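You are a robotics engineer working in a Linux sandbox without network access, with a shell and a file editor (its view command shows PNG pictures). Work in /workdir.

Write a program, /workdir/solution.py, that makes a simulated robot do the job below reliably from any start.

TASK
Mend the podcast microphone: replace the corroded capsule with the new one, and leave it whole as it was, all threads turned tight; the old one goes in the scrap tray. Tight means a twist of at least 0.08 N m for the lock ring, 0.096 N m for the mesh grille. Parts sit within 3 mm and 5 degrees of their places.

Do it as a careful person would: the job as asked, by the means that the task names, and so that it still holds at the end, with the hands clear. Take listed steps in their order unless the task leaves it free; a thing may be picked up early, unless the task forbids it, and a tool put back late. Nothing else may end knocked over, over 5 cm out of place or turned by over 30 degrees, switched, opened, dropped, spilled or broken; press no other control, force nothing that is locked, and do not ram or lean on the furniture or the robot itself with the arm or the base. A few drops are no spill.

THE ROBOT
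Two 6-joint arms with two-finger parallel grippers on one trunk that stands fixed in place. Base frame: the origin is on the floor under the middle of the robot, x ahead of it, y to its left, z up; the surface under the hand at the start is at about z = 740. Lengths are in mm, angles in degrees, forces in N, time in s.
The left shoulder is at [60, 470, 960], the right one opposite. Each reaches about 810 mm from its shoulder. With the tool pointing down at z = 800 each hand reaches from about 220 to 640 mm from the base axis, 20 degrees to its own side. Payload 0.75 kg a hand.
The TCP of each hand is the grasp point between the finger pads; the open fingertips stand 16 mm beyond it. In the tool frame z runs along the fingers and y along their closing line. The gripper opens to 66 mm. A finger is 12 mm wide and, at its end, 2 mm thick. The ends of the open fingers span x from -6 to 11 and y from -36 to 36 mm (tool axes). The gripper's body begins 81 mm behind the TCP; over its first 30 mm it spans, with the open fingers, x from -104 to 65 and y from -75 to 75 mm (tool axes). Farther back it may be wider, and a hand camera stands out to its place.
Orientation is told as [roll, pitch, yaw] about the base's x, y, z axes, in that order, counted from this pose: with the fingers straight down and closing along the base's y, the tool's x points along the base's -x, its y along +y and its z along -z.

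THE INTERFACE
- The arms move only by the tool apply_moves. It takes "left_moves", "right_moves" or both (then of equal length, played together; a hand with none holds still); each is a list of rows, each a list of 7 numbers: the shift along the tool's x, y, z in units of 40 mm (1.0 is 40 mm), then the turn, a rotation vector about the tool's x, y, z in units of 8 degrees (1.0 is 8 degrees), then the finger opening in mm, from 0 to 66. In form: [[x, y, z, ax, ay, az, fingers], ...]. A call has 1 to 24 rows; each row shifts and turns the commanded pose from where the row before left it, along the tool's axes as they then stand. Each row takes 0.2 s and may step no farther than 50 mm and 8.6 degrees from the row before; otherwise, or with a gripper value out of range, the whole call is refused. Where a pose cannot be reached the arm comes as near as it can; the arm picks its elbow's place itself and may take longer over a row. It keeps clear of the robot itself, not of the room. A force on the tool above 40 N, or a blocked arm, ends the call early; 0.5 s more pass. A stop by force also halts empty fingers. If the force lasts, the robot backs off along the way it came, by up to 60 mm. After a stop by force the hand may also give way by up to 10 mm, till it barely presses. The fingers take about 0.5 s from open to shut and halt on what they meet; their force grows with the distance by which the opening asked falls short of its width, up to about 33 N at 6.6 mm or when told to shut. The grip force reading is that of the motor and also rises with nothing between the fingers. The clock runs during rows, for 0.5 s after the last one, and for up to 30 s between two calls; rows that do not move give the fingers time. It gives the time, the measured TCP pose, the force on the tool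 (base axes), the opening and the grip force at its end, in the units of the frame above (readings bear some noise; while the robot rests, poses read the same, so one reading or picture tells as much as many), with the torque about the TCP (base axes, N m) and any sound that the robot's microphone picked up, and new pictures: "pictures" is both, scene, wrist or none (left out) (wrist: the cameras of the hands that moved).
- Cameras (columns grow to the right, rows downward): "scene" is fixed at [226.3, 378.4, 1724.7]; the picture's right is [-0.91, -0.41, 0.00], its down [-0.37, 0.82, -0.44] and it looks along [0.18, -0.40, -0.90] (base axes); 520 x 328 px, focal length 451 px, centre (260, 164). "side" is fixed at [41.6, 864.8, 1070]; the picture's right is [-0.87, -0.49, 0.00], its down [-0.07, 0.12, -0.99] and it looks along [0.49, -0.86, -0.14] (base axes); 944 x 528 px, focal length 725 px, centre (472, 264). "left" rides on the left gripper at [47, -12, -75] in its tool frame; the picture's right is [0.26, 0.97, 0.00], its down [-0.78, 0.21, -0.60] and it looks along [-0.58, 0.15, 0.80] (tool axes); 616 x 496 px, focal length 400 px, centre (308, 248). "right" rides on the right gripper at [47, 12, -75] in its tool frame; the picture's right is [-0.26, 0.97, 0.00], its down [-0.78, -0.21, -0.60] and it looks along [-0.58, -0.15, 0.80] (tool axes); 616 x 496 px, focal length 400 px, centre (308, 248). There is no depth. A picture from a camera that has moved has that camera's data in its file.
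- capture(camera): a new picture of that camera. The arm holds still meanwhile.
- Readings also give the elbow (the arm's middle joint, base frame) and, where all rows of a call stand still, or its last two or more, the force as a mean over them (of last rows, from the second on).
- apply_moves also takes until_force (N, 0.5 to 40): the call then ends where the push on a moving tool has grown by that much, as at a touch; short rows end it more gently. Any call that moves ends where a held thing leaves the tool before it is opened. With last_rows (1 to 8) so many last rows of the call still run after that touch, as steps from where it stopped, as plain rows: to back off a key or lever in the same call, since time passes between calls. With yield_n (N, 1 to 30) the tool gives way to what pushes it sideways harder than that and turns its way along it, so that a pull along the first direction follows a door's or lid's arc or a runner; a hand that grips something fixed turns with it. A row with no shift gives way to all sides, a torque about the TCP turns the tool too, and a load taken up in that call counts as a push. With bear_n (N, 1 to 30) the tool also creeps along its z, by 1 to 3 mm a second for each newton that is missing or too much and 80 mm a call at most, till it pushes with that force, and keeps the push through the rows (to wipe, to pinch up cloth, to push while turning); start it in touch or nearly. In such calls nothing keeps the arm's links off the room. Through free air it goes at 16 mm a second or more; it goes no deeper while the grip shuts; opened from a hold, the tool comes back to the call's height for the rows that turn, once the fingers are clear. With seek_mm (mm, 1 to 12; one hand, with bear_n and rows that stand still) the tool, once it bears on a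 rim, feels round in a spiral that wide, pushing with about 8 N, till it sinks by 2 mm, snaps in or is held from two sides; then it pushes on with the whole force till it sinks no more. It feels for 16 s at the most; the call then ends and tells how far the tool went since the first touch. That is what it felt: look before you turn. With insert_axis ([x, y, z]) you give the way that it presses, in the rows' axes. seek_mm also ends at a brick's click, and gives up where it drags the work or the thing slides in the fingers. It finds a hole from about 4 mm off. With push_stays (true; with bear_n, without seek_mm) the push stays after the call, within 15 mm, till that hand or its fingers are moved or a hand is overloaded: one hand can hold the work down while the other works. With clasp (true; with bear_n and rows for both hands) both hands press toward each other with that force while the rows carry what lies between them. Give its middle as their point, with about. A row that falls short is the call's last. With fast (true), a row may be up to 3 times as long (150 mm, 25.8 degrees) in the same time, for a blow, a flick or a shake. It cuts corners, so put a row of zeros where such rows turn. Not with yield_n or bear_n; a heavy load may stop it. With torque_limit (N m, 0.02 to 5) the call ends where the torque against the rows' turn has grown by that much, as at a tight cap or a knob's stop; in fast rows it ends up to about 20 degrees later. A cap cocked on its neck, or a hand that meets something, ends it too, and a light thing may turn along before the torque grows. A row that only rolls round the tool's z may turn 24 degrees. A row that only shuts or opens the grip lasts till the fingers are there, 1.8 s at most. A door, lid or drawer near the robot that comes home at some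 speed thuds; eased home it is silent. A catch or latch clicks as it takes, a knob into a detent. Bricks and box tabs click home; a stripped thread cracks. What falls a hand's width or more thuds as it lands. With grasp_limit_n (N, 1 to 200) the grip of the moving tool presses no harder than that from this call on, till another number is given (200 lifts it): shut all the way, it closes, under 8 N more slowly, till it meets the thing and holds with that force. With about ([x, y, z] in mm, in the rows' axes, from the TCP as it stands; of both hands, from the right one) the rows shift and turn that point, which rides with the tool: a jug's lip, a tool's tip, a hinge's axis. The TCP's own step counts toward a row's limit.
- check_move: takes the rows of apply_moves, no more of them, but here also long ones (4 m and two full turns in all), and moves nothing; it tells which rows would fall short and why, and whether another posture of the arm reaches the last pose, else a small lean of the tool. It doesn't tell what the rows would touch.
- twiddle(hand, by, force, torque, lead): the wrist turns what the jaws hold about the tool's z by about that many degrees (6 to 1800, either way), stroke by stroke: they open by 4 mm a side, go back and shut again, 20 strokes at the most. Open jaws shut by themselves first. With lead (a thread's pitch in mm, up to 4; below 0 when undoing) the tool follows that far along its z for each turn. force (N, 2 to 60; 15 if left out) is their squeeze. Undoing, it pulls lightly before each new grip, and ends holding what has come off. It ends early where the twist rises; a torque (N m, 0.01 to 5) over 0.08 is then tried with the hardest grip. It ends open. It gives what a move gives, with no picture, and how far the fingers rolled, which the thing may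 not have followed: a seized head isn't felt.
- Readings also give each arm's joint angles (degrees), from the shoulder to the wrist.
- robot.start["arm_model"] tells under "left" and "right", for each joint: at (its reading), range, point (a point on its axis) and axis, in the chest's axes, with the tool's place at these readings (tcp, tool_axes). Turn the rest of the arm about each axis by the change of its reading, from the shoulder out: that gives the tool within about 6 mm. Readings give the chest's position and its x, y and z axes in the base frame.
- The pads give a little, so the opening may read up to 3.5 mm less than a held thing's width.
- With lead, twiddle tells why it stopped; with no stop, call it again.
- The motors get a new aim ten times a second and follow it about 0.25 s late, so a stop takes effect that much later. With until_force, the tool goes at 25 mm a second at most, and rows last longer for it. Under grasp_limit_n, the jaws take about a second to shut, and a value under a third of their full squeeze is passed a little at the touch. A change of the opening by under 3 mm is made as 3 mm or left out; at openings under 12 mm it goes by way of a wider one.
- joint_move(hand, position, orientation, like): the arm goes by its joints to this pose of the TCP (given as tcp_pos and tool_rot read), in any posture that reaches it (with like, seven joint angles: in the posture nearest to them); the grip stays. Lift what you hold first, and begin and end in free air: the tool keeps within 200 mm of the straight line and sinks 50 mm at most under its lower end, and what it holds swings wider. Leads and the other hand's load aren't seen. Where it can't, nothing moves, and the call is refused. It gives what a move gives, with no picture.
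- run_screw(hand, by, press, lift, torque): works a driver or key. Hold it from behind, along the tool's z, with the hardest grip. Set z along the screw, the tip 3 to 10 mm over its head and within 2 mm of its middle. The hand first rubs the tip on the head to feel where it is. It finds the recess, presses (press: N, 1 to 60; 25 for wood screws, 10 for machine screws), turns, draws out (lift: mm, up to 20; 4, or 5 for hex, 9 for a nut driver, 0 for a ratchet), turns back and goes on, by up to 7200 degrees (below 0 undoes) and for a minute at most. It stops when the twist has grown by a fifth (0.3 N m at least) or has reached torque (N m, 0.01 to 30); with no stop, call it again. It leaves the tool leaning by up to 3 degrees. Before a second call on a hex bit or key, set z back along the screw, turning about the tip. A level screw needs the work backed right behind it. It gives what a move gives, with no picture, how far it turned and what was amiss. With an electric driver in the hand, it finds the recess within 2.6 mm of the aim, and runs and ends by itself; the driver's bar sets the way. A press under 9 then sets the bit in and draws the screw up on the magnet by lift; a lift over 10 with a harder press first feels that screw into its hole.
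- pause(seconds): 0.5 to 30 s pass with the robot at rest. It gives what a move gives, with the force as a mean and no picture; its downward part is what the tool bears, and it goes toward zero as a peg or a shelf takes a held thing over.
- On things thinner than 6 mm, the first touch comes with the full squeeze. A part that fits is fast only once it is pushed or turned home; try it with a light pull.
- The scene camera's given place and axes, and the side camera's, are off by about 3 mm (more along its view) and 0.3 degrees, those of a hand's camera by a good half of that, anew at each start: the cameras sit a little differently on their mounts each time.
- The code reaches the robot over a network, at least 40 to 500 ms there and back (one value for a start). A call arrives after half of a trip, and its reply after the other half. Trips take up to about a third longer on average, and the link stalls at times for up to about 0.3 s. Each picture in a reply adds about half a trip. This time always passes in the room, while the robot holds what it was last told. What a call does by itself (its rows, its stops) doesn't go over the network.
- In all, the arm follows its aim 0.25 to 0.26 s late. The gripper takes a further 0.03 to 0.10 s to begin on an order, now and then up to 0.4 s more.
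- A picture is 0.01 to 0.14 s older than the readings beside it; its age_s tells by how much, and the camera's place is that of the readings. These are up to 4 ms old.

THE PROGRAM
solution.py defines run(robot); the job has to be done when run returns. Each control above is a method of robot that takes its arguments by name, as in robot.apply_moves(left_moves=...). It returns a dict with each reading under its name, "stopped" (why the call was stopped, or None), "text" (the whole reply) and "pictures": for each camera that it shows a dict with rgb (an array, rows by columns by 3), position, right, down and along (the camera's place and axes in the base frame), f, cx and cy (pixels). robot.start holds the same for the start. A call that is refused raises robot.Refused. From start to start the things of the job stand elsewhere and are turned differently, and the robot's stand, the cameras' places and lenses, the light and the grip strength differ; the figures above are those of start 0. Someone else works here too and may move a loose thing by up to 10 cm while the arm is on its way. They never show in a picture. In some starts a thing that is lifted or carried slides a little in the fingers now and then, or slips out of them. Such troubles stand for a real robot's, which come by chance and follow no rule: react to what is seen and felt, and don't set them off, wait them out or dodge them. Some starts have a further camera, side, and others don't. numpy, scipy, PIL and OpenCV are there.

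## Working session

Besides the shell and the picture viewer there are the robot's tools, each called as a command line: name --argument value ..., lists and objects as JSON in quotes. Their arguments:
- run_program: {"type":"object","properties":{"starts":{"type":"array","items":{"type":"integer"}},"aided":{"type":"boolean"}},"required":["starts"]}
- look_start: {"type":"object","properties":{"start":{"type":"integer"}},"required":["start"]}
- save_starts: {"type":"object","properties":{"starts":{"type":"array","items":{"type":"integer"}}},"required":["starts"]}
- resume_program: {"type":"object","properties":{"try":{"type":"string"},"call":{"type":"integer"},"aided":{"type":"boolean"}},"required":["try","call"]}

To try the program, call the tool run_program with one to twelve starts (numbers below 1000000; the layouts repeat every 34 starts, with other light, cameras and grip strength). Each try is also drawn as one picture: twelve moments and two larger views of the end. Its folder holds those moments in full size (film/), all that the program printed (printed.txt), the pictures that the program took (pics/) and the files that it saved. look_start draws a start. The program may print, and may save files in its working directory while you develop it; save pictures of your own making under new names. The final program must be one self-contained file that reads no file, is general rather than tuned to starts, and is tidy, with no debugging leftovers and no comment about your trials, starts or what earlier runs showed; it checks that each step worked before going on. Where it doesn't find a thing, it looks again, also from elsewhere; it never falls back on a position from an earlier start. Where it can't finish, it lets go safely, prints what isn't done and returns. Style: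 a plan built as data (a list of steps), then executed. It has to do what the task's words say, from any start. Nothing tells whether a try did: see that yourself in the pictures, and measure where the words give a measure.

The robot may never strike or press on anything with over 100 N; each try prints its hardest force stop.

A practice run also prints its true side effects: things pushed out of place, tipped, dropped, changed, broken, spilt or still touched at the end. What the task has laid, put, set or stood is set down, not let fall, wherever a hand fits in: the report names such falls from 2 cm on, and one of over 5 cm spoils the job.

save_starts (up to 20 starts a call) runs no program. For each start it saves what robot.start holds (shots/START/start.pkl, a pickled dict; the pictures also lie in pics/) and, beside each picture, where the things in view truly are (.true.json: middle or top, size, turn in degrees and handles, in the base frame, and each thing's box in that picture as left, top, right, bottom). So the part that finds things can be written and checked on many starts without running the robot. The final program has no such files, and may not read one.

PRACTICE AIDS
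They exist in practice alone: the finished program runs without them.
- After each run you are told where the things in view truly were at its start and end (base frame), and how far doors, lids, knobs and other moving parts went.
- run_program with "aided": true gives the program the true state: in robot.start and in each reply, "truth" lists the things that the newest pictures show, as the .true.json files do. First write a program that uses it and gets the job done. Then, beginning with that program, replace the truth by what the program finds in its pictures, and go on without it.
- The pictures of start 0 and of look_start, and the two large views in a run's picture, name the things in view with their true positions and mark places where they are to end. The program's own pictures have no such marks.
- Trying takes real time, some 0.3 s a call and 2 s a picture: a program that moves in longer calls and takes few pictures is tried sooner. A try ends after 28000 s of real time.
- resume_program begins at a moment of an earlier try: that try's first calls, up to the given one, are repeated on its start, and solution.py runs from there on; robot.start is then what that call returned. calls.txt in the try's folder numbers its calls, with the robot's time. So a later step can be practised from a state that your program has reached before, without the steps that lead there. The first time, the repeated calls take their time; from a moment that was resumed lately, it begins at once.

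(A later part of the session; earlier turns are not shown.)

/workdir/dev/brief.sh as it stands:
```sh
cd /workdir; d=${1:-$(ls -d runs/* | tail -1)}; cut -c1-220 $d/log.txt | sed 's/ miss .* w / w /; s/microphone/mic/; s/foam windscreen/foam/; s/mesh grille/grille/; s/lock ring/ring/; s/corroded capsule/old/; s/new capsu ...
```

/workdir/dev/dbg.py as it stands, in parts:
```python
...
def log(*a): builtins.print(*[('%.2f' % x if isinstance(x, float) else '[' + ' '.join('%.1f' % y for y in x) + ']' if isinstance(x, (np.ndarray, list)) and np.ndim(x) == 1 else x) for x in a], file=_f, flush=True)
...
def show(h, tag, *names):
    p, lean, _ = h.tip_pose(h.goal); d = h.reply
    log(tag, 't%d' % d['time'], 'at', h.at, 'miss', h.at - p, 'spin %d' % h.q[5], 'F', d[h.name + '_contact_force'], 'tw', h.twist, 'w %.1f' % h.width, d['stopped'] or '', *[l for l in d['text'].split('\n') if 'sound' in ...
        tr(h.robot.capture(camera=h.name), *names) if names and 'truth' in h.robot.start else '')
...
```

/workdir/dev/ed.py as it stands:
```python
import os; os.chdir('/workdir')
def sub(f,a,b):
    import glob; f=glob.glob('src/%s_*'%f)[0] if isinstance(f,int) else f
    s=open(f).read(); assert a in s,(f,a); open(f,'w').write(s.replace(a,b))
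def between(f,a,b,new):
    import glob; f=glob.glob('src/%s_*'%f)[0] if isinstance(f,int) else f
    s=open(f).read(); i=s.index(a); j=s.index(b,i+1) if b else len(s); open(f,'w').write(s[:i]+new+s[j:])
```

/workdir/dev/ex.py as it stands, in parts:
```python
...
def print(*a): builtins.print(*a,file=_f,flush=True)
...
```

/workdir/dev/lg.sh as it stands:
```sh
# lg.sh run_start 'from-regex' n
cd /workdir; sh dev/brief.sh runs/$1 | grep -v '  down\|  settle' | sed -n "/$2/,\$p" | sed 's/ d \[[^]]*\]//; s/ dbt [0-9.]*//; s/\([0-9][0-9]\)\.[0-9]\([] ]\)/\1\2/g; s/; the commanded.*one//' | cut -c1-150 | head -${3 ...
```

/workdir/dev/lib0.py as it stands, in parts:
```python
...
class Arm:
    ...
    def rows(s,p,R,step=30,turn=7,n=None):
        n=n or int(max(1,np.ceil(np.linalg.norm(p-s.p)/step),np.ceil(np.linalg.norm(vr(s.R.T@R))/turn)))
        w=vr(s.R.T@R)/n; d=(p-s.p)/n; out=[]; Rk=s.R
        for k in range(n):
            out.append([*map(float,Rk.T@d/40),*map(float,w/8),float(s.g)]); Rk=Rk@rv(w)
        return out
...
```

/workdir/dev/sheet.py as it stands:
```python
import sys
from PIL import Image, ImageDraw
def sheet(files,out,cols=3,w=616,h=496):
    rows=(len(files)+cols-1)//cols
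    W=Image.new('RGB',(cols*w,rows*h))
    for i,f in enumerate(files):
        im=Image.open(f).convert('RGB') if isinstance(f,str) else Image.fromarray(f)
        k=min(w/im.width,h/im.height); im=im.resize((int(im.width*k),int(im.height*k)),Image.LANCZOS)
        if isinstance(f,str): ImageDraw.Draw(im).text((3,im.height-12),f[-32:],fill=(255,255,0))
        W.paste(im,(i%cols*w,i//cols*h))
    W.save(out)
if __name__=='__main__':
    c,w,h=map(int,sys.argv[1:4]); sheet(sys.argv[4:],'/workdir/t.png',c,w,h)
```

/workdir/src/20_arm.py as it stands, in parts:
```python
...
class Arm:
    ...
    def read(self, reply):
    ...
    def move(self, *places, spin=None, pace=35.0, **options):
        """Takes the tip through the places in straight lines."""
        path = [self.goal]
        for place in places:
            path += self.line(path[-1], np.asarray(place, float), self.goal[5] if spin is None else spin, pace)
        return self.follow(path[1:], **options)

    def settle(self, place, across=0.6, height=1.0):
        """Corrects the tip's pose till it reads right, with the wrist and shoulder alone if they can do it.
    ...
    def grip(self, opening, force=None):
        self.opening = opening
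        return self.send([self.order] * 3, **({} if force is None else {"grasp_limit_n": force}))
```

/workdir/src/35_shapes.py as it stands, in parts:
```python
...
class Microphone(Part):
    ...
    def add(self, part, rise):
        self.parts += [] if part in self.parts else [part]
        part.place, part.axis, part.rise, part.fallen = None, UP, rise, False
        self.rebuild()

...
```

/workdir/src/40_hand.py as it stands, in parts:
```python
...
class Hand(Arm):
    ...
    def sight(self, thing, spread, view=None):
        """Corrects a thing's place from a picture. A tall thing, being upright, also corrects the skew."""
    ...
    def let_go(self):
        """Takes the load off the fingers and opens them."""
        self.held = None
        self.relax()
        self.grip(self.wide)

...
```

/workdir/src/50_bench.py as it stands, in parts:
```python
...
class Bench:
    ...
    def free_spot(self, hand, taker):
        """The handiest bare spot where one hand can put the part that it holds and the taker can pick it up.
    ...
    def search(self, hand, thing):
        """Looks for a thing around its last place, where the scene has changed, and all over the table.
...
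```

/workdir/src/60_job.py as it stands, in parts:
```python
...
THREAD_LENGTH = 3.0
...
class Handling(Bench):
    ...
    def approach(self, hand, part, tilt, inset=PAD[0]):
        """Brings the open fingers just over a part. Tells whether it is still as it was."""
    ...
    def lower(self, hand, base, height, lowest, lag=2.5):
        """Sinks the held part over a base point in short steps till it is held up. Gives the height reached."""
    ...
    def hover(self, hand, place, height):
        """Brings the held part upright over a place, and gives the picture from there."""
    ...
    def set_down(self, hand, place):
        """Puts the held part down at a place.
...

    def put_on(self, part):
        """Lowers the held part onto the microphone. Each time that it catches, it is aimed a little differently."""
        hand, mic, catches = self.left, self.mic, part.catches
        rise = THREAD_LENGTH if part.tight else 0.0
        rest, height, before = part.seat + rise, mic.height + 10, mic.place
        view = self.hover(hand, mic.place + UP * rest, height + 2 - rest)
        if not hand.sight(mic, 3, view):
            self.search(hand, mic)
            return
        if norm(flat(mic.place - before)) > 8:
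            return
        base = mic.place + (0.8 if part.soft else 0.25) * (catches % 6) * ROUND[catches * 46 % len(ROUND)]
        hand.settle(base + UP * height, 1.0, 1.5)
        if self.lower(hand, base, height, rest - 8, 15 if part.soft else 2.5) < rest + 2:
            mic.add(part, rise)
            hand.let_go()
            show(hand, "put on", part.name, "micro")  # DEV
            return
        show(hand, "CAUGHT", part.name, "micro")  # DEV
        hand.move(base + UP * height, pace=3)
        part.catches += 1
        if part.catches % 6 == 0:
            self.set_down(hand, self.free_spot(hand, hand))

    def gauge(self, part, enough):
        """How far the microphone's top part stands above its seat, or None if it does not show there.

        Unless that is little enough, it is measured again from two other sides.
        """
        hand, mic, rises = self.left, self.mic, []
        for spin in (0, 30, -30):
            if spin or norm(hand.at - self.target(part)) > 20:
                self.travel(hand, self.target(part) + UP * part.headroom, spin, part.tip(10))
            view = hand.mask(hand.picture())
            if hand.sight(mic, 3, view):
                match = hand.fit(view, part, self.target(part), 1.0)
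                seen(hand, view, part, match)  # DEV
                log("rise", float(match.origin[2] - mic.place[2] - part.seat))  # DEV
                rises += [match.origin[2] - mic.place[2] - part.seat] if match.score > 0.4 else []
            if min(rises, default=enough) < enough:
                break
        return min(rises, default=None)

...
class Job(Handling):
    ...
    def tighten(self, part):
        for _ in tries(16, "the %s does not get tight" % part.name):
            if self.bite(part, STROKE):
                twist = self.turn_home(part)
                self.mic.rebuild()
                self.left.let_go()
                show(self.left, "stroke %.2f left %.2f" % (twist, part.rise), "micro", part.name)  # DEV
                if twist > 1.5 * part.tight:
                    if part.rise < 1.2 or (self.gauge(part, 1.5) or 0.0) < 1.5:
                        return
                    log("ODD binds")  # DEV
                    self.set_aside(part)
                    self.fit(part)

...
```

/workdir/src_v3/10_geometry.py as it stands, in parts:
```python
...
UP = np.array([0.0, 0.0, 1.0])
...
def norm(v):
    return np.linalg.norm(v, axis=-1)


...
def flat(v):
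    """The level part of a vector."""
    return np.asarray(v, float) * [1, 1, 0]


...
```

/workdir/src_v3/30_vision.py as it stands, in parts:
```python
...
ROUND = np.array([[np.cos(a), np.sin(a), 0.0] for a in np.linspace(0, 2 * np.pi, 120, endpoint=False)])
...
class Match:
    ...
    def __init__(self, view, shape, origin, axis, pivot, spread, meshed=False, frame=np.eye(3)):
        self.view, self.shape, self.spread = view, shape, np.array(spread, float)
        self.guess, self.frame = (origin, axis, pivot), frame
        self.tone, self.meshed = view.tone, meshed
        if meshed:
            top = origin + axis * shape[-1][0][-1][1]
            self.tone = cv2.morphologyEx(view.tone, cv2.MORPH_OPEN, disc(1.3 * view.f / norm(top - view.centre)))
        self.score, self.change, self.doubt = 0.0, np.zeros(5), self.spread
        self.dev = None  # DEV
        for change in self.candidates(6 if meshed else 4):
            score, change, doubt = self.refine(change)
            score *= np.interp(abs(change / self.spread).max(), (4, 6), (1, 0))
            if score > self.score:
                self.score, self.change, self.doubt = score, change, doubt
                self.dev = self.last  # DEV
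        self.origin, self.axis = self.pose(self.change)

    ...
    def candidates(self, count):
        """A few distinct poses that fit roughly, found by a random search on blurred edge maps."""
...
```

```bash
cd /workdir && sh dev/brief.sh runs/047_start53 | sed -n '/CAUGHT t501/,/CAUGHT t679/p' | grep -v '  settle\|see foam\|STOPPED' | cut -c1-150 | awk '/  down/{n++; if (n>16 && n<32) print; next}{print}' | head -60
```

```text
CAUGHT t501 at [502.7 155.3 879.1] w 50.8  T foam 502 154 912 y-161 t1 | micro 502 154 796 y-139 t0
  #68 hold foam [2.7 0.0 37.4] [0.8 0.1] d [-0.2 0.0 -3.6 0.3 -1.0] score 0.86
  #69 hold foam [2.7 -0.0 37.4] [0.8 0.2] d [0.0 -0.0 -0.1 0.1 -0.0] score 0.86
  #70 see mic [501.1 156.4 740.2] d [-0.1 0.0 0.3 0.3 0.5] score 0.86 dbt 0.33
put on t533 at [502.4 155.4 846.5] w 65.5  T foam 501 155 876 y-162 t3 | micro 502 154 796 y-139 t0
  #71 see mic [500.8 156.3 740.6] d [0.3 -0.5 0.6 -1.1 -1.7] score 0.77 dbt 0.13
rise -0.09
== pull off the foam t533
way foam left 0 cramp 0.00
  #73 see mic [499.5 157.3 740.7] d [-2.0 1.4 -0.1 0.1 -0.1] score 0.80 dbt 0.21
  #74 see mic [501.0 156.0 740.7] d [1.6 -1.4 0.0 -0.0 -0.1] score 0.77 dbt 0.14
grip foam t545 at [500.3 156.1 848.6] w 53.5  
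lift stays 0.99 comes 0.26 t548 at [501.5 155.3 861.6] w 53.5  T micro 502 154 796 y-139 t0 | foam 502 154 890 y-162 t2
spot [400.0 260.0 740.0] [0.0 0.0 1.0] cramp 0.00 1
  #75 hold foam [2.8 -0.0 41.6] [-0.4 -0.1] d [0.1 -0.1 -0.3 -0.1 0.5] score 0.87
  down 32 [0.4 -0.4 30.9] [-0.1 -0.3] [1.8 -1.4 3.4] [-0.1 -0.0] 53.50
  down 28 [0.2 -0.2 26.8] [-0.2 -0.2] [0.6 -0.9 2.5] [-0.1 -0.0] 53.50
  down 24 [0.3 -0.3 23.5] [-0.3 -0.0] [1.6 -1.6 3.2] [-0.2 0.0] 53.50
  down 20 [0.2 -0.5 20.1] [-0.4 0.2] [1.6 0.3 2.0] [-0.2 0.0] 53.50
  down 16 [-0.2 -0.1 16.4] [-0.3 0.3] [1.6 -0.4 3.3] [-0.2 0.0] 53.50
  down 12 [-0.1 -0.3 12.2] [-0.2 0.4] [1.5 -1.5 2.2] [-0.2 0.0] 53.50
  down 8 [-0.3 -0.0 7.5] [-0.1 0.5] [0.4 -0.8 3.1] [-0.1 -0.1] 53.50
  down 4 [-0.5 0.1 3.4] [0.2 0.4] [0.5 -0.5 2.4] [-0.1 -0.1] 53.50
  down 0 [-0.7 0.2 0.8] [0.5 0.3] [-0.7 0.1 5.4] [0.0 -0.1] 53.50
  down -4 [0.6 -0.0 -0.0] [0.2 0.3] [-5.2 3.5 10.5] [-0.3 -0.1] 53.50
set down t572 at [401.2 259.4 740.1] w 65.9  T foam 401 259 769 y-134 t0 | micro 502 154 796 y-139 t0
== push the foam on t572
way foam left 0 cramp 0.00
grip foam t587 at [401.9 259.4 740.2] w 50.4  
  #79 hold foam [4.8 0.4 41.8] [-2.6 -0.6] d [0.2 0.1 -0.1 -0.6 2.2] score 0.88
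  #80 hold foam [4.9 0.4 41.6] [-2.9 -0.7] d [0.0 -0.0 -0.2 -0.2 0.2] score 0.88
  #81 see mic [497.0 158.4 739.3] d [-3.5 1.8 -1.4 0.6 0.6] score 0.73 dbt 0.39
  down 159 [0.3 -0.3 161.9] [-0.4 0.4] [7.7 -5.1 0.7] [-0.1 0.0] 50.40
  down 155 [-0.4 -0.7 156.2] [-0.2 0.8] [6.4 -4.3 1.6] [0.0 0.2] 50.40
  down 151 [-1.5 0.5 149.4] [0.6 0.5] [-2.8 1.8 2.9] [0.3 -0.1] 50.40
  down 147 [0.5 0.8 145.9] [0.3 0.1] [0.6 -0.9 3.0] [0.3 0.1] 50.40
  down 143 [1.3 0.3 143.4] [-0.3 -0.0] [4.5 -2.3 5.0] [0.1 0.3] 50.60
CAUGHT t615 at [499.3 157.7 870.1] w 53.5  T foam 499 157 900 y-160 t10 | micro 502 154 796 y-139 t0
  #82 hold foam [2.2 0.2 40.2] [2.6 -0.4] d [0.5 -0.1 -1.4 0.3 -5.5] score 0.82
ODD slid 5.5 deg 3.1 mm t622 at [498.9 158.3 904.7] w 53.5  T foam 499 157 935 y-160 t8
  #83 hold foam [2.2 0.1 40.2] [2.7 -0.3] d [0.0 0.0 0.0 0.1 -0.1] score 0.85
  #84 see mic [494.9 160.1 740.3] d [-2.1 1.5 1.0 0.2 -0.0] score 0.66 dbt 0.31
CAUGHT t647 at [497.9 159.1 873.3] w 53.5  T foam 497 158 902 y-161 t14 | micro 502 154 796 y-139 t0
  #85 hold foam [0.0 0.3 39.0] [8.2 -0.5] d [0.9 0.1 -1.0 -0.2 -5.5] score 0.77
ODD slid 5.5 deg 2.5 mm t654 at [495.1 159.8 906.3] w 53.5  T foam 496 158 935 y-161 t11
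  #86 hold foam [-0.9 0.4 39.0] [9.4 -0.6] d [-0.2 0.0 0.1 -0.1 -1.2] score 0.78
  #87 see mic [494.4 160.4 741.0] d [-0.4 0.3 0.7 0.1 0.1] score 0.83 dbt 0.54
CAUGHT t679 at [495.3 161.3 876.3] w 53.5  T foam 495 160 904 y-160 t18 | micro 502 155 796 y-139 t0
```

```bash
cd /workdir/runs/047_start53; python3 ../../dev/sheet.py 4 320 320 m070.jpg m071.jpg m073.jpg m080.jpg m081.jpg m084.jpg m087.jpg $(ls -t pics/*left.png | sort | sed -n 100p)
```

```text
(no output)
```

View /workdir/t.png

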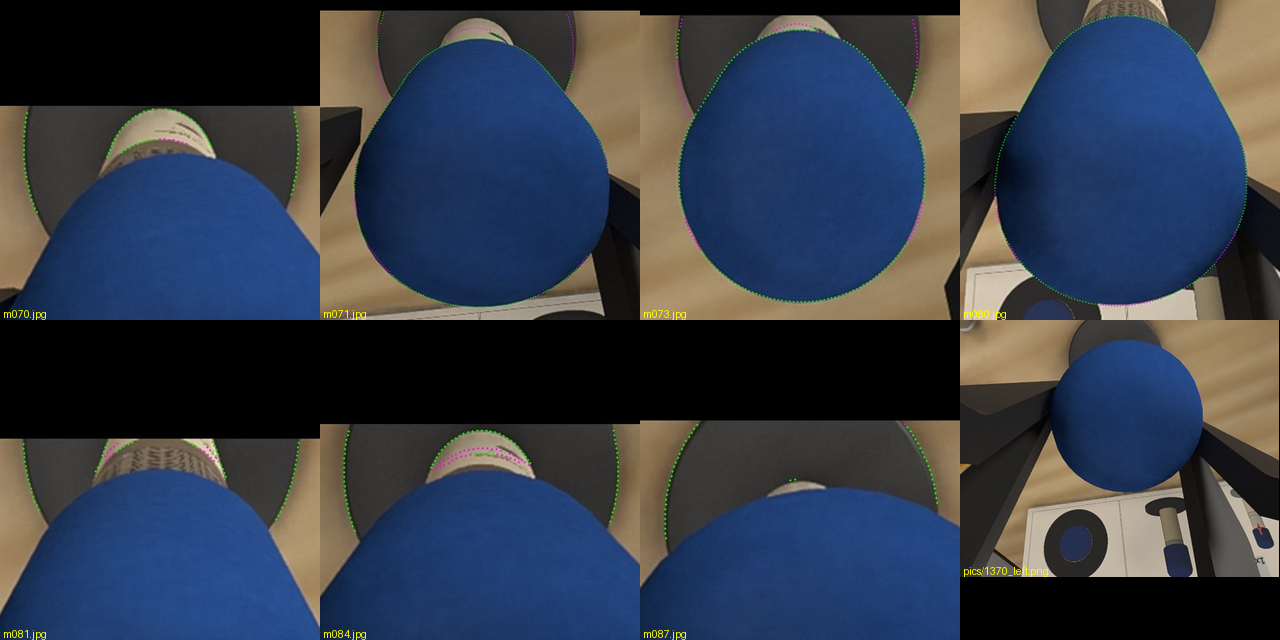

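```bash
cd /workdir && cat > dev/fo.py <<'E'
import re,sys,glob,numpy as np
for f in sorted(glob.glob('runs/%s_*/log.txt'%sys.argv[1])):
    L=open(f).read().split('\n'); rows=[]; print(f); n=0
    for l in L:
        if ' hold foam' in l: hold=re.findall(r'\[(.*?)\]',l)[:2]; rows=[]
        if 'see micro' in l: see=re.findall(r'\[(.*?)\]',l)[0]+' '+re.search(r'score (\S+)',l)[1]
        if l.startswith('  down'): rows.append(l)
        if (l.startswith('put on') or l.startswith('CAUGHT')) and 'T foam' in l:
            n+=1
            if n>int(sys.argv[2]): break
            R=[r for r in rows if 130<int(r.split()[1])<152]
            print(l[:6],hold,see,'|',' '.join('(%s)%.0f'%(' '.join('%.0f'%float(x) if i==2 else x for i,x in enumerate(re.findall(r'\[(.*?)\]',r)[0].split())),float(r.split()[-1])) for r in R[1:5]),re.search(r'y-?\d+ (t\d+)',l)[1])
E
python3 dev/fo.py 047 9
```

```text
runs/047_start100/log.txt
put on ['2.5 -0.0 41.6', '0.4 0.1'] 367.4 15.9 740.2 0.86 | (0.3 -1.1 147)49 (0.3 -1.2 147)49 (0.3 -1.0 146)50 (0.4 -1.1 145)50 t0
put on ['3.6 0.2 42.1', '0.2 -0.1'] 367.6 15.7 740.3 0.82 | (0.2 0.3 146)49 (0.7 -0.3 143)50 (-0.0 0.0 138)53 (-0.1 0.2 134)53 t0
put on ['2.5 0.1 42.0', '-0.2 -0.1'] 367.4 16.1 740.7 0.85 | (0.4 -0.2 148)49 (0.5 -0.2 145)49 (0.1 0.2 142)52 (0.1 0.3 134)53 t0
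put on ['3.9 0.0 41.5', '-1.0 0.0'] 367.6 16.0 740.7 0.83 | (0.8 -0.8 147)49 (0.6 -0.4 145)50 (0.9 -0.8 145)50 (1.0 -0.8 144)50 t0
put on ['2.8 0.3 40.7', '-0.0 -0.3'] 367.6 16.1 740.3 0.84 | (0.4 0.1 145)50 (0.2 0.3 141)52 (-0.0 0.3 138)54 (0.1 0.1 133)54 t0
CAUGHT ['2.3 0.1 41.9', '0.2 -0.0'] 365.6 17.6 740.4 0.68 | (-0.1 -0.1 148)49 (-0.1 -0.7 145)50 (0.1 -0.8 145)50 (1.2 0.1 139)52 t4
CAUGHT ['1.9 -0.1 37.6', '2.0 0.0'] 365.4 17.6 740.5 0.68 | (0.7 -0.6 147)54 (0.7 -0.5 148)54 (1.6 -1.0 144)54 (1.7 -1.2 143)54 t3
put on ['1.2 -0.1 36.9', '3.1 0.0'] 365.8 16.2 740.3 0.84 | (0.7 -0.4 146)54 (0.9 0.4 143)54 (0.9 0.3 144)54 (0.9 0.3 143)54 t0
CAUGHT ['2.3 0.3 42.6', '-0.2 -0.3'] 367.0 15.8 739.7 0.83 | (1.1 -0.4 146)50 (1.7 -0.7 145)50 (1.5 -0.6 145)50 (1.1 -0.7 144)50 t3
runs/047_start16/log.txt
CAUGHT ['3.6 0.3 41.4', '-0.4 -0.4'] 461.4 110.4 742.4 0.68 | (0.0 0.7 147)50 (0.3 -0.0 144)51 (1.4 -0.2 143)51 (0.9 -0.1 136)53 t3
put on ['3.3 0.2 37.5', '0.9 -0.5'] 463.6 109.0 742.7 0.73 | (-0.4 -0.0 146)53 (0.5 -0.8 143)53 (0.1 0.0 141)53 (0.1 -0.2 134)53 t0
CAUGHT ['2.7 0.5 41.9', '-0.7 -0.7'] 461.2 110.9 742.5 0.69 | (0.6 0.9 142)49 (0.7 0.9 138)50 (0.3 0.2 136)53 (0.5 0.2 134)53 t7
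put on ['1.5 -0.0 33.6', '4.3 -0.1'] 462.6 109.6 743.3 0.83 | (-0.2 0.6 144)53 (0.2 1.0 142)53 (1.1 0.7 140)53 (0.7 1.0 132)53 t0
put on ['3.7 0.4 41.4', '-0.1 -0.4'] 461.2 110.5 742.3 0.69 | (1.0 -0.3 147)49 (1.3 -0.5 145)49 (1.2 -0.5 145)50 (1.1 -0.1 142)53 t0
put on ['2.6 0.4 42.2', '0.6 -0.5'] 461.5 110.7 742.2 0.67 | (0.5 -0.1 143)49 (0.2 0.3 140)53 (0.7 0.1 135)54 (0.9 -0.1 133)54 t0
put on ['3.4 0.8 42.7', '0.2 -1.2'] 461.8 110.9 742.5 0.69 | (-0.0 0.2 149)50 (0.9 0.2 145)51 (1.1 0.5 143)51 (0.3 0.9 139)53 t0
put on ['3.4 0.8 42.5', '-0.8 -1.0'] 460.8 111.5 742.3 0.66 | (0.8 0.9 144)50 (2.0 0.5 142)50 (1.5 0.2 138)53 (1.6 0.2 138)53 t0
put on ['2.6 0.6 41.5', '-0.6 -0.8'] 463.2 109.7 742.7 0.74 | (1.0 -0.1 144)50 (0.8 0.0 142)50 (1.1 0.5 140)50 (0.8 0.9 134)52 t0
runs/047_start53/log.txt
put on ['2.6 0.2 40.3', '0.2 -0.3'] 502.3 155.4 740.2 0.89 | (0.2 0.1 144)50 (0.4 -0.1 141)51 (-0.1 0.4 135)54 (-0.3 0.2 132)54 t0
put on ['2.3 0.3 41.5', '-0.4 -0.4'] 502.6 155.8 739.9 0.85 | (0.0 -0.5 146)49 (0.7 -0.8 145)50 (0.2 0.1 139)53 (0.1 0.1 132)53 t0
put on ['1.5 0.3 42.2', '-0.1 -0.1'] 500.2 156.5 739.9 0.67 | (0.8 0.1 148)49 (1.1 0.0 147)49 (1.1 0.3 144)49 (0.9 0.1 143)50 t0
put on ['4.1 0.1 40.8', '-0.7 0.2'] 501.2 156.0 740.0 0.89 | (-0.4 0.1 148)50 (-0.6 0.9 143)50 (0.8 -0.2 142)51 (1.4 -0.4 138)51 t0
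CAUGHT ['3.4 0.2 41.1', '-0.2 -0.2'] 501.6 156.1 739.8 0.84 | (-0.4 0.3 147)50 (0.3 -0.3 144)50 (1.3 -1.2 142)50 (1.5 -1.2 141)51 t1
put on ['2.7 -0.0 37.4', '0.8 0.2'] 501.1 156.4 740.2 0.86 | (0.1 0.3 147)50 (0.3 -0.6 143)50 (0.7 -0.9 142)50 (1.2 -1.0 142)51 t3
CAUGHT ['4.9 0.4 41.6', '-2.9 -0.7'] 497.0 158.4 739.3 0.73 | (0.5 0.8 146)50 (1.3 0.3 143)51 (1.5 0.1 139)53 (1.7 -0.4 136)54 t10
CAUGHT ['2.2 0.1 40.2', '2.7 -0.3'] 494.9 160.1 740.3 0.66 | (0.6 -0.7 150)54 (1.6 -1.2 149)54 (2.1 -1.2 148)54 (2.4 -1.1 147)54 t14
CAUGHT ['-0.9 0.4 39.0', '9.4 -0.6'] 494.4 160.4 741.0 0.83 | (0.3 0.2 150)54 (0.4 -0.1 149)54 (0.6 -0.5 149)54 (1.8 -2.0 146)54 t18
runs/047_start55/log.txt
put on ['3.6 0.4 42.7', '-0.6 0.0'] 473.0 117.3 739.0 0.82 | (0.5 -0.3 150)50 (0.3 -0.1 146)50 (0.3 -0.8 143)50 (0.4 -0.3 141)50 t0
put on ['3.8 0.5 42.2', '-1.0 -0.3'] 472.5 117.3 739.0 0.84 | (-1.7 2.0 145)50 (0.7 -0.3 143)51 (1.1 -0.6 136)54 (0.6 -0.4 134)54 t0
put on ['3.8 0.3 40.4', '-0.8 0.1'] 472.1 117.7 738.3 0.81 | (0.6 -0.8 148)49 (1.5 -1.4 145)50 (1.4 -1.3 145)50 (0.9 -1.3 144)50 t0
put on ['3.8 0.4 41.0', '-1.1 -0.1'] 472.1 117.2 739.2 0.83 | (1.0 -0.1 147)50 (0.7 -0.2 146)50 (-0.0 0.6 140)54 (-1.0 0.9 132)54 t0
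put on ['2.7 0.3 41.0', '-0.7 0.0'] 471.8 117.1 739.1 0.82 | (-0.0 0.3 149)49 (-1.0 1.4 142)50 (-1.8 2.1 140)50 (0.6 -0.3 133)54 t0
put on ['2.5 0.2 40.7', '-0.5 0.3'] 471.8 117.3 738.3 0.85 | (-0.1 -0.9 148)50 (-0.6 0.3 141)52 (-0.2 0.7 138)54 (0.1 0.4 134)54 t0
put on ['2.4 0.3 42.3', '-0.9 -0.2'] 471.7 118.2 738.9 0.81 | (-0.1 -0.3 147)50 (0.5 -0.3 144)50 (0.7 -0.7 141)51 (1.0 -0.4 140)52 t0
```

```bash
cd /workdir && python3 - <<'E'
exec(open('/workdir/dev/ed.py').read())
between(60,"    def put_on(","    def gauge(",'''    def put_on(self, part):
        """Lowers the held part onto the microphone.

        Each time that it catches, it is aimed a little differently. Every third time it is put down,
        and the empty hand has a clear look at the microphone.
        """
        hand, mic, catches = self.left, self.mic, part.catches
        rise = THREAD_LENGTH if part.tight else 0.0
        rest, height, before = part.seat + rise, mic.height + 10, mic.place
        view = self.hover(hand, mic.place + UP * rest, height + 2 - rest)
        if not hand.sight(mic, 0.6 if part.soft else 3, view):
            self.search(hand, mic)
            return
        log("  mic shift", mic.place - before)  # DEV
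        if norm(flat(mic.place - before)) > 8:
            return
        base = mic.place + (0.6 if part.soft else 0.25) * (catches % 6) * ROUND[catches * 46 % len(ROUND)]
        hand.settle(base + UP * height, 1.0, 1.5)
        if part.soft:
            self.lower(hand, base, height, height - 12)
            height -= 12
            hand.grip(part.width + 3.2)  # It only passes the grille when it is round.
        if self.lower(hand, base, height, rest - 8, 7 if part.soft else 2.5) < rest + (8 if part.soft else 2):
            mic.add(part, rise)
            hand.let_go()
            show(hand, "put on", part.name, "micro")  # DEV
            return
        show(hand, "CAUGHT", part.name, "micro")  # DEV
        hand.opening = min(hand.opening, part.width)
        hand.move(base + UP * (mic.height + 10), pace=3)
        part.catches += 1
        if part.catches % 3 == 0:
            self.set_down(hand, self.free_spot(hand, hand))
            if not hand.held:
                self.approach(hand, mic, 10)

''')
sub(30,"for change in self.candidates(6 if meshed else 4):","for change in [*self.candidates(6 if meshed else 4), np.zeros(5)]:")
sub(60,"""                self.left.let_go()
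                show(self.left, "stroke""","""                self.left.let_go()
                self.left.sight(self.mic, 3)
                show(self.left, "stroke""")
E
sh dev/lg.sh 046_start48 'SLIPPED' 3000 | grep -v 'like -' | awk '/== unscrew the ring/{s=1} /== put the grille on/{s=0} !s' | head -70
```

```text
SLIPPED t184 at [525 289 887] w 0.0  T micro 453 207 796 y-90 t0 | grille 498 259 775 y97 t22
  #24 see mic [453 204 741] score 0.87
  changes [510. 268.] [540. 210.] [402. 370.] 3
  #26 see grille [475 252 701] score 0.49 ax [-1.0 -0.1 -0.0] like 0.14
  #30 see grille [475 252 702] score 0.48 ax [-1.0 -0.1 -0.0] like 0.13
  #31 see grille [476 250 702] score 0.44 ax [-1.0 -0.1 0.0] like 0.09
FELL [504 254 739] [-1.0 -0.1 0.0] T grille 498 259 775 y97 t22
way grille left 20 cramp 0.29
  #32 see grille [462 255 704] score 0.26 ax [-1.0 -0.3 0.0]
  changes [510. 268.] [540. 210.] [404. 374.] 3
  #33 see grille [475 251 702] score 0.46 ax [-1.0 -0.1 -0.0] like 0.03
  #37 see grille [475 252 702] score 0.46 ax [-1.0 -0.1 -0.0] like 0.03
  #38 see grille [475 250 702] score 0.45 ax [-1.0 -0.1 0.0] like 0.02
  #39 see grille [475 250 702] score 0.45 ax [-1.0 -0.1 0.0] like 0.02
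  #40 see grille [474 244 702] score 0.46 ax [-0.9 -0.4 -0.0] like 0.03
  #45 see grille [533 258 702] score 0.45 ax [1.0 0.1 0.0] like 0.02
  #51 see grille [475 250 701] score 0.46 ax [-1.0 -0.2 0.0] like 0.03
  #56 see grille [533 258 702] score 0.47 ax [1.0 0.1 0.0] like 0.04
  #58 see grille [507 171 700] score 0.51 ax [-0.9 0.3 -0.0] like 0.01
  #63 see grille [477 261 703] score 0.46 ax [-0.9 0.3 0.0] like 0.03
  #65 see grille [475 250 702] score 0.47 ax [-1.0 -0.1 0.0] like 0.04
  #66 see grille [501 261 738] score 0.50 like 0.07
  #70 see grille [533 257 702] score 0.45 ax [1.0 0.1 0.0] like 0.02
  #71 see grille [482 257 701] score 0.45 ax [-1.0 0.2 0.0] like 0.02
  #75 see grille [475 249 701] score 0.44 ax [-1.0 -0.2 0.0] like 0.01
  #76 see grille [481 244 701] score 0.48 ax [-0.9 -0.5 -0.0] like 0.05
  #83 see grille [592 143 730] score 0.51 like 0.01
  #86 see grille [556 243 704] score 0.49 ax [1.0 -0.2 -0.0] like 0.06
  #96 see grille [260 -55 703] score 0.70 ax [1.0 0.0 0.0] like 0.20
  changes [510. 268.] [540. 210.] [404. 372.] 3
  #103 see grille [479 242 700] score 0.44 ax [-0.8 -0.6 -0.0] like 0.01
  #107 see grille [527 279 701] score 0.45 ax [0.8 0.6 0.0] like 0.02
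  #108 see grille [480 240 702] score 0.45 ax [-0.8 -0.7 0.0] like 0.02
  #109 see grille [480 240 702] score 0.45 ax [-0.8 -0.7 -0.0] like 0.02
  #110 see grille [500 259 679] score 0.59 ax [-0.0 -0.0 -1.0] like 0.16
  #115 see grille [500 259 681] score 0.47 ax [0.0 -0.0 -1.0] like 0.04
  #119 see grille [498 257 680] score 0.49 ax [-0.0 -0.0 -1.0] like 0.06
  #122 see grille [502 260 740] score 0.47 like 0.04
  #123 see grille [484 246 701] score 0.45 ax [-0.9 -0.5 -0.0] like 0.02
  #124 see grille [504 211 700] score 0.46 ax [-1.0 0.2 -0.0] like 0.11
  #128 see grille [528 278 702] score 0.45 ax [0.8 0.6 -0.0] like 0.02
  #131 see grille [471 291 701] score 0.44 ax [-0.8 0.6 0.0] like 0.01
  #135 see grille [477 243 702] score 0.44 ax [-0.9 -0.5 -0.0] like 0.01
  #142 see grille [551 260 703] score 0.48 ax [1.0 0.1 0.0] like 0.05
  #146 see grille [479 240 701] score 0.44 ax [-0.8 -0.6 -0.0] like 0.01
  changes [510. 268.] [540. 210.] [402. 370.] 3
  #172 see grille [499 287 703] score 0.43 ax [0.1 0.1 -1.0] like 0.08
  #173 see grille [501 293 697] score 0.47 ax [0.0 0.1 -1.0] like 0.12
  #177 see grille [529 353 701] score 0.53 ax [0.9 -0.3 0.0] like 0.03
  #179 see grille [481 308 705] score 0.44 ax [-0.9 0.5 -0.0] like 0.09
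  #190 see grille [495 264 700] score 0.41 ax [-0.6 -0.8 0.0] like 0.06
way grille left 0 cramp 0.00
  #191 see grille [479 232 699] score 0.29 ax [-0.5 -0.8 -0.0]
way grille left 25 cramp 0.00
  #192 see grille [479 234 703] score 0.33 ax [-0.6 -0.8 -0.0]
  #193 see grille [470 219 705] score 0.33 ax [-0.6 -0.8 -0.0]
way grille left 35 cramp 0.12
  #194 see grille [469 213 702] score 0.34 ax [-0.6 -0.8 -0.0]
  #195 see grille [469 209 704] score 0.31 ax [-0.5 -0.9 0.0]
grip grille t698 at [485 236 742] w 31  
way grille left 20 cramp 0.79
  #196 see grille [477 202 707] score 0.27 ax [-0.5 -0.9 -0.0]
  changes [516. 262.] [404. 372.] 2
  #197 see grille [539 258 702] score 0.46 ax [1.0 0.2 0.0] like 0.03
  #203 see grille [491 255 701] score 0.47 ax [-1.0 0.2 0.0] like 0.04
  #207 see grille [539 255 700] score 0.44 ax [1.0 0.1 -0.0] like 0.01
  #208 see grille [546 251 701] score 0.46 ax [1.0 0.0 0.0] like 0.03
  #209 see grille [508 173 700] score 0.53 ax [-0.9 0.5 0.0] like 0.03
  #218 see grille [488 242 701] score 0.44 ax [-0.9 -0.5 -0.0] like 0.01
  #223 see grille [508 258 738] score 0.49 like 0.06
```

```bash
cd /workdir; sh dev/lg.sh 046_start48 'SLIPPED' 5000 | grep -v 'like \|changes' | awk '/== unscrew the ring/{s=1} /== put the grille on/{s=0} !s' | sed -n '14,60p'; cd runs/046_start48; python3 ../../dev/sheet.py 4 320 320 m026.jpg m031.jpg m032.jpg m110.jpg m191.jpg m193.jpg m195.jpg m066.jpg
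```

```text
grip grille t698 at [485 236 742] w 31  
way grille left 20 cramp 0.79
  #196 see grille [477 202 707] score 0.27 ax [-0.5 -0.9 -0.0]
== put the grille on t1316
way grille left 5 cramp 0.00
  #298 see grille [507 253 675] score 0.35 ax [-0.0 -0.0 -1.0]
way grille left -40 cramp 0.31
  #299 see grille [507 259 672] score 0.56 ax [-0.0 -0.0 -1.0]
  #300 see grille [510 258 677] score 0.38 ax [-0.0 0.0 -1.0]
grip grille t1344 at [511 258 736] w 40  
spot [422 436 740] [-0.9 -0.4 -0.0] cramp 0.00 60
  #301 see grille [392 433 699] score 0.51 ax [-1.0 -0.3 0.0]
set down t1384 at [431 437 747] w 56  T grille 429 445 760 y107 t90 | micro 451 204 796 y-86 t0
way grille left 0 cramp 0.00
  #302 see grille [400 447 691] score 0.43 ax [-1.0 -0.3 -0.0]
way grille left 0 cramp 0.00
  #303 see grille [400 446 695] score 0.48 ax [-1.0 -0.3 -0.0]
  #304 see grille [395 445 701] score 0.48 ax [-1.0 -0.3 0.0]
grip grille t1411 at [425 455 739] w 39  
spot [332 286 740] [0.2 -1.0 -0.0] cramp 0.05 25
  #305 see grille [331 256 701] score 0.50 ax [-0.0 -1.0 0.0]
set down t1441 at [330 287 739] w 59  T grille 334 293 761 y177 t90 | micro 451 204 796 y-86 t0
way grille left -40 cramp 0.19
  #306 see grille [330 258 695] score 0.50 ax [-0.0 -1.0 0.0]
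  #307 see grille [329 257 695] score 0.45 ax [-0.0 -1.0 0.0]
grip grille t1473 at [332 288 733] w 39  
  #308 hold grille [22 0.5 24] [-41 -0.1] score 0.37
spot [336 292 740] [0.0 0.0 1.0] cramp 0.00 6
  #309 hold grille [23 0.4 24] [-41 -0.1] score 0.39
  #310 see grille [335 288 737] score 0.42
set down t1509 at [336 292 736] w 59  T grille 339 293 769 y-42 t180 | micro 451 204 796 y-86 t0
way grille left 0 cramp 0.00
  #311 see grille [343 289 732] score 0.26
way grille left 0 cramp 0.00
  #458 see grille [345 289 680] score 0.29 ax [0.0 -0.0 -1.0]
way grille left 0 cramp 0.00
  #598 see grille [339 292 739] score 0.37
way grille left 0 cramp 0.00
  #815 see grille [520 294 729] score 0.06 ax [0.1 -1.0 -0.0]
TROUBLE the grille is nowhere to be seenTraceback (most recent call last):
  File "/workdir/runs/046_start48/../../dev/sheet.py", line 13, in <module>
    c,w,h=map(int,sys.argv[1:4]); sheet(sys.argv[4:],'/workdir/t.png',c,w,h)
                                  ~~~~~^^^^^^^^^^^^^^^^^^^^^^^^^^^^^^^^^^^^^
  File "/workdir/runs/046_start48/../../dev/sheet.py", line 7, in sheet
    im=Image.open(f).convert('RGB') if isinstance(f,str) else Image.fromarray(f)
       ~~~~~~~~~~^^^
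    fp = builtins.open(filename, "rb")
FileNotFoundError: [Errno 2] No such file or directory: 'm032.jpg'
```

View /workdir/t.png

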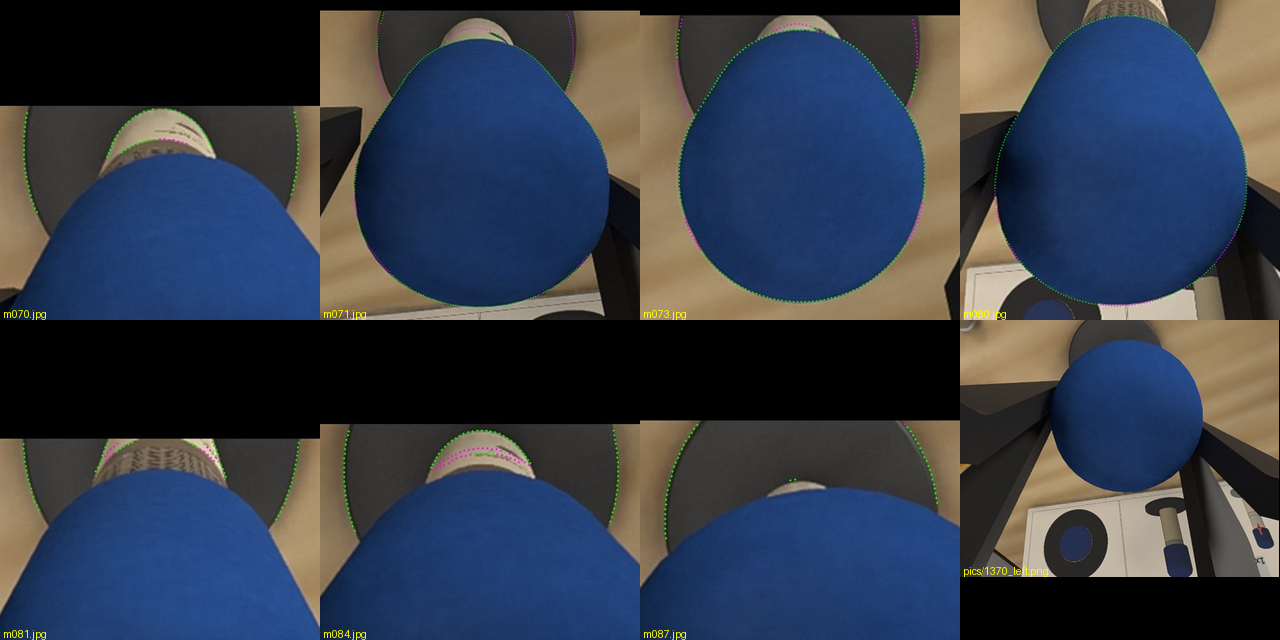

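```bash
cd /workdir/runs/046_start48; python3 ../../dev/sheet.py 4 320 320 m026.jpg m066.jpg m110.jpg m193.jpg m299.jpg m301.jpg m303.jpg m305.jpg m306.jpg m308.jpg m310.jpg m598.jpg
```

```text
(no output)
```

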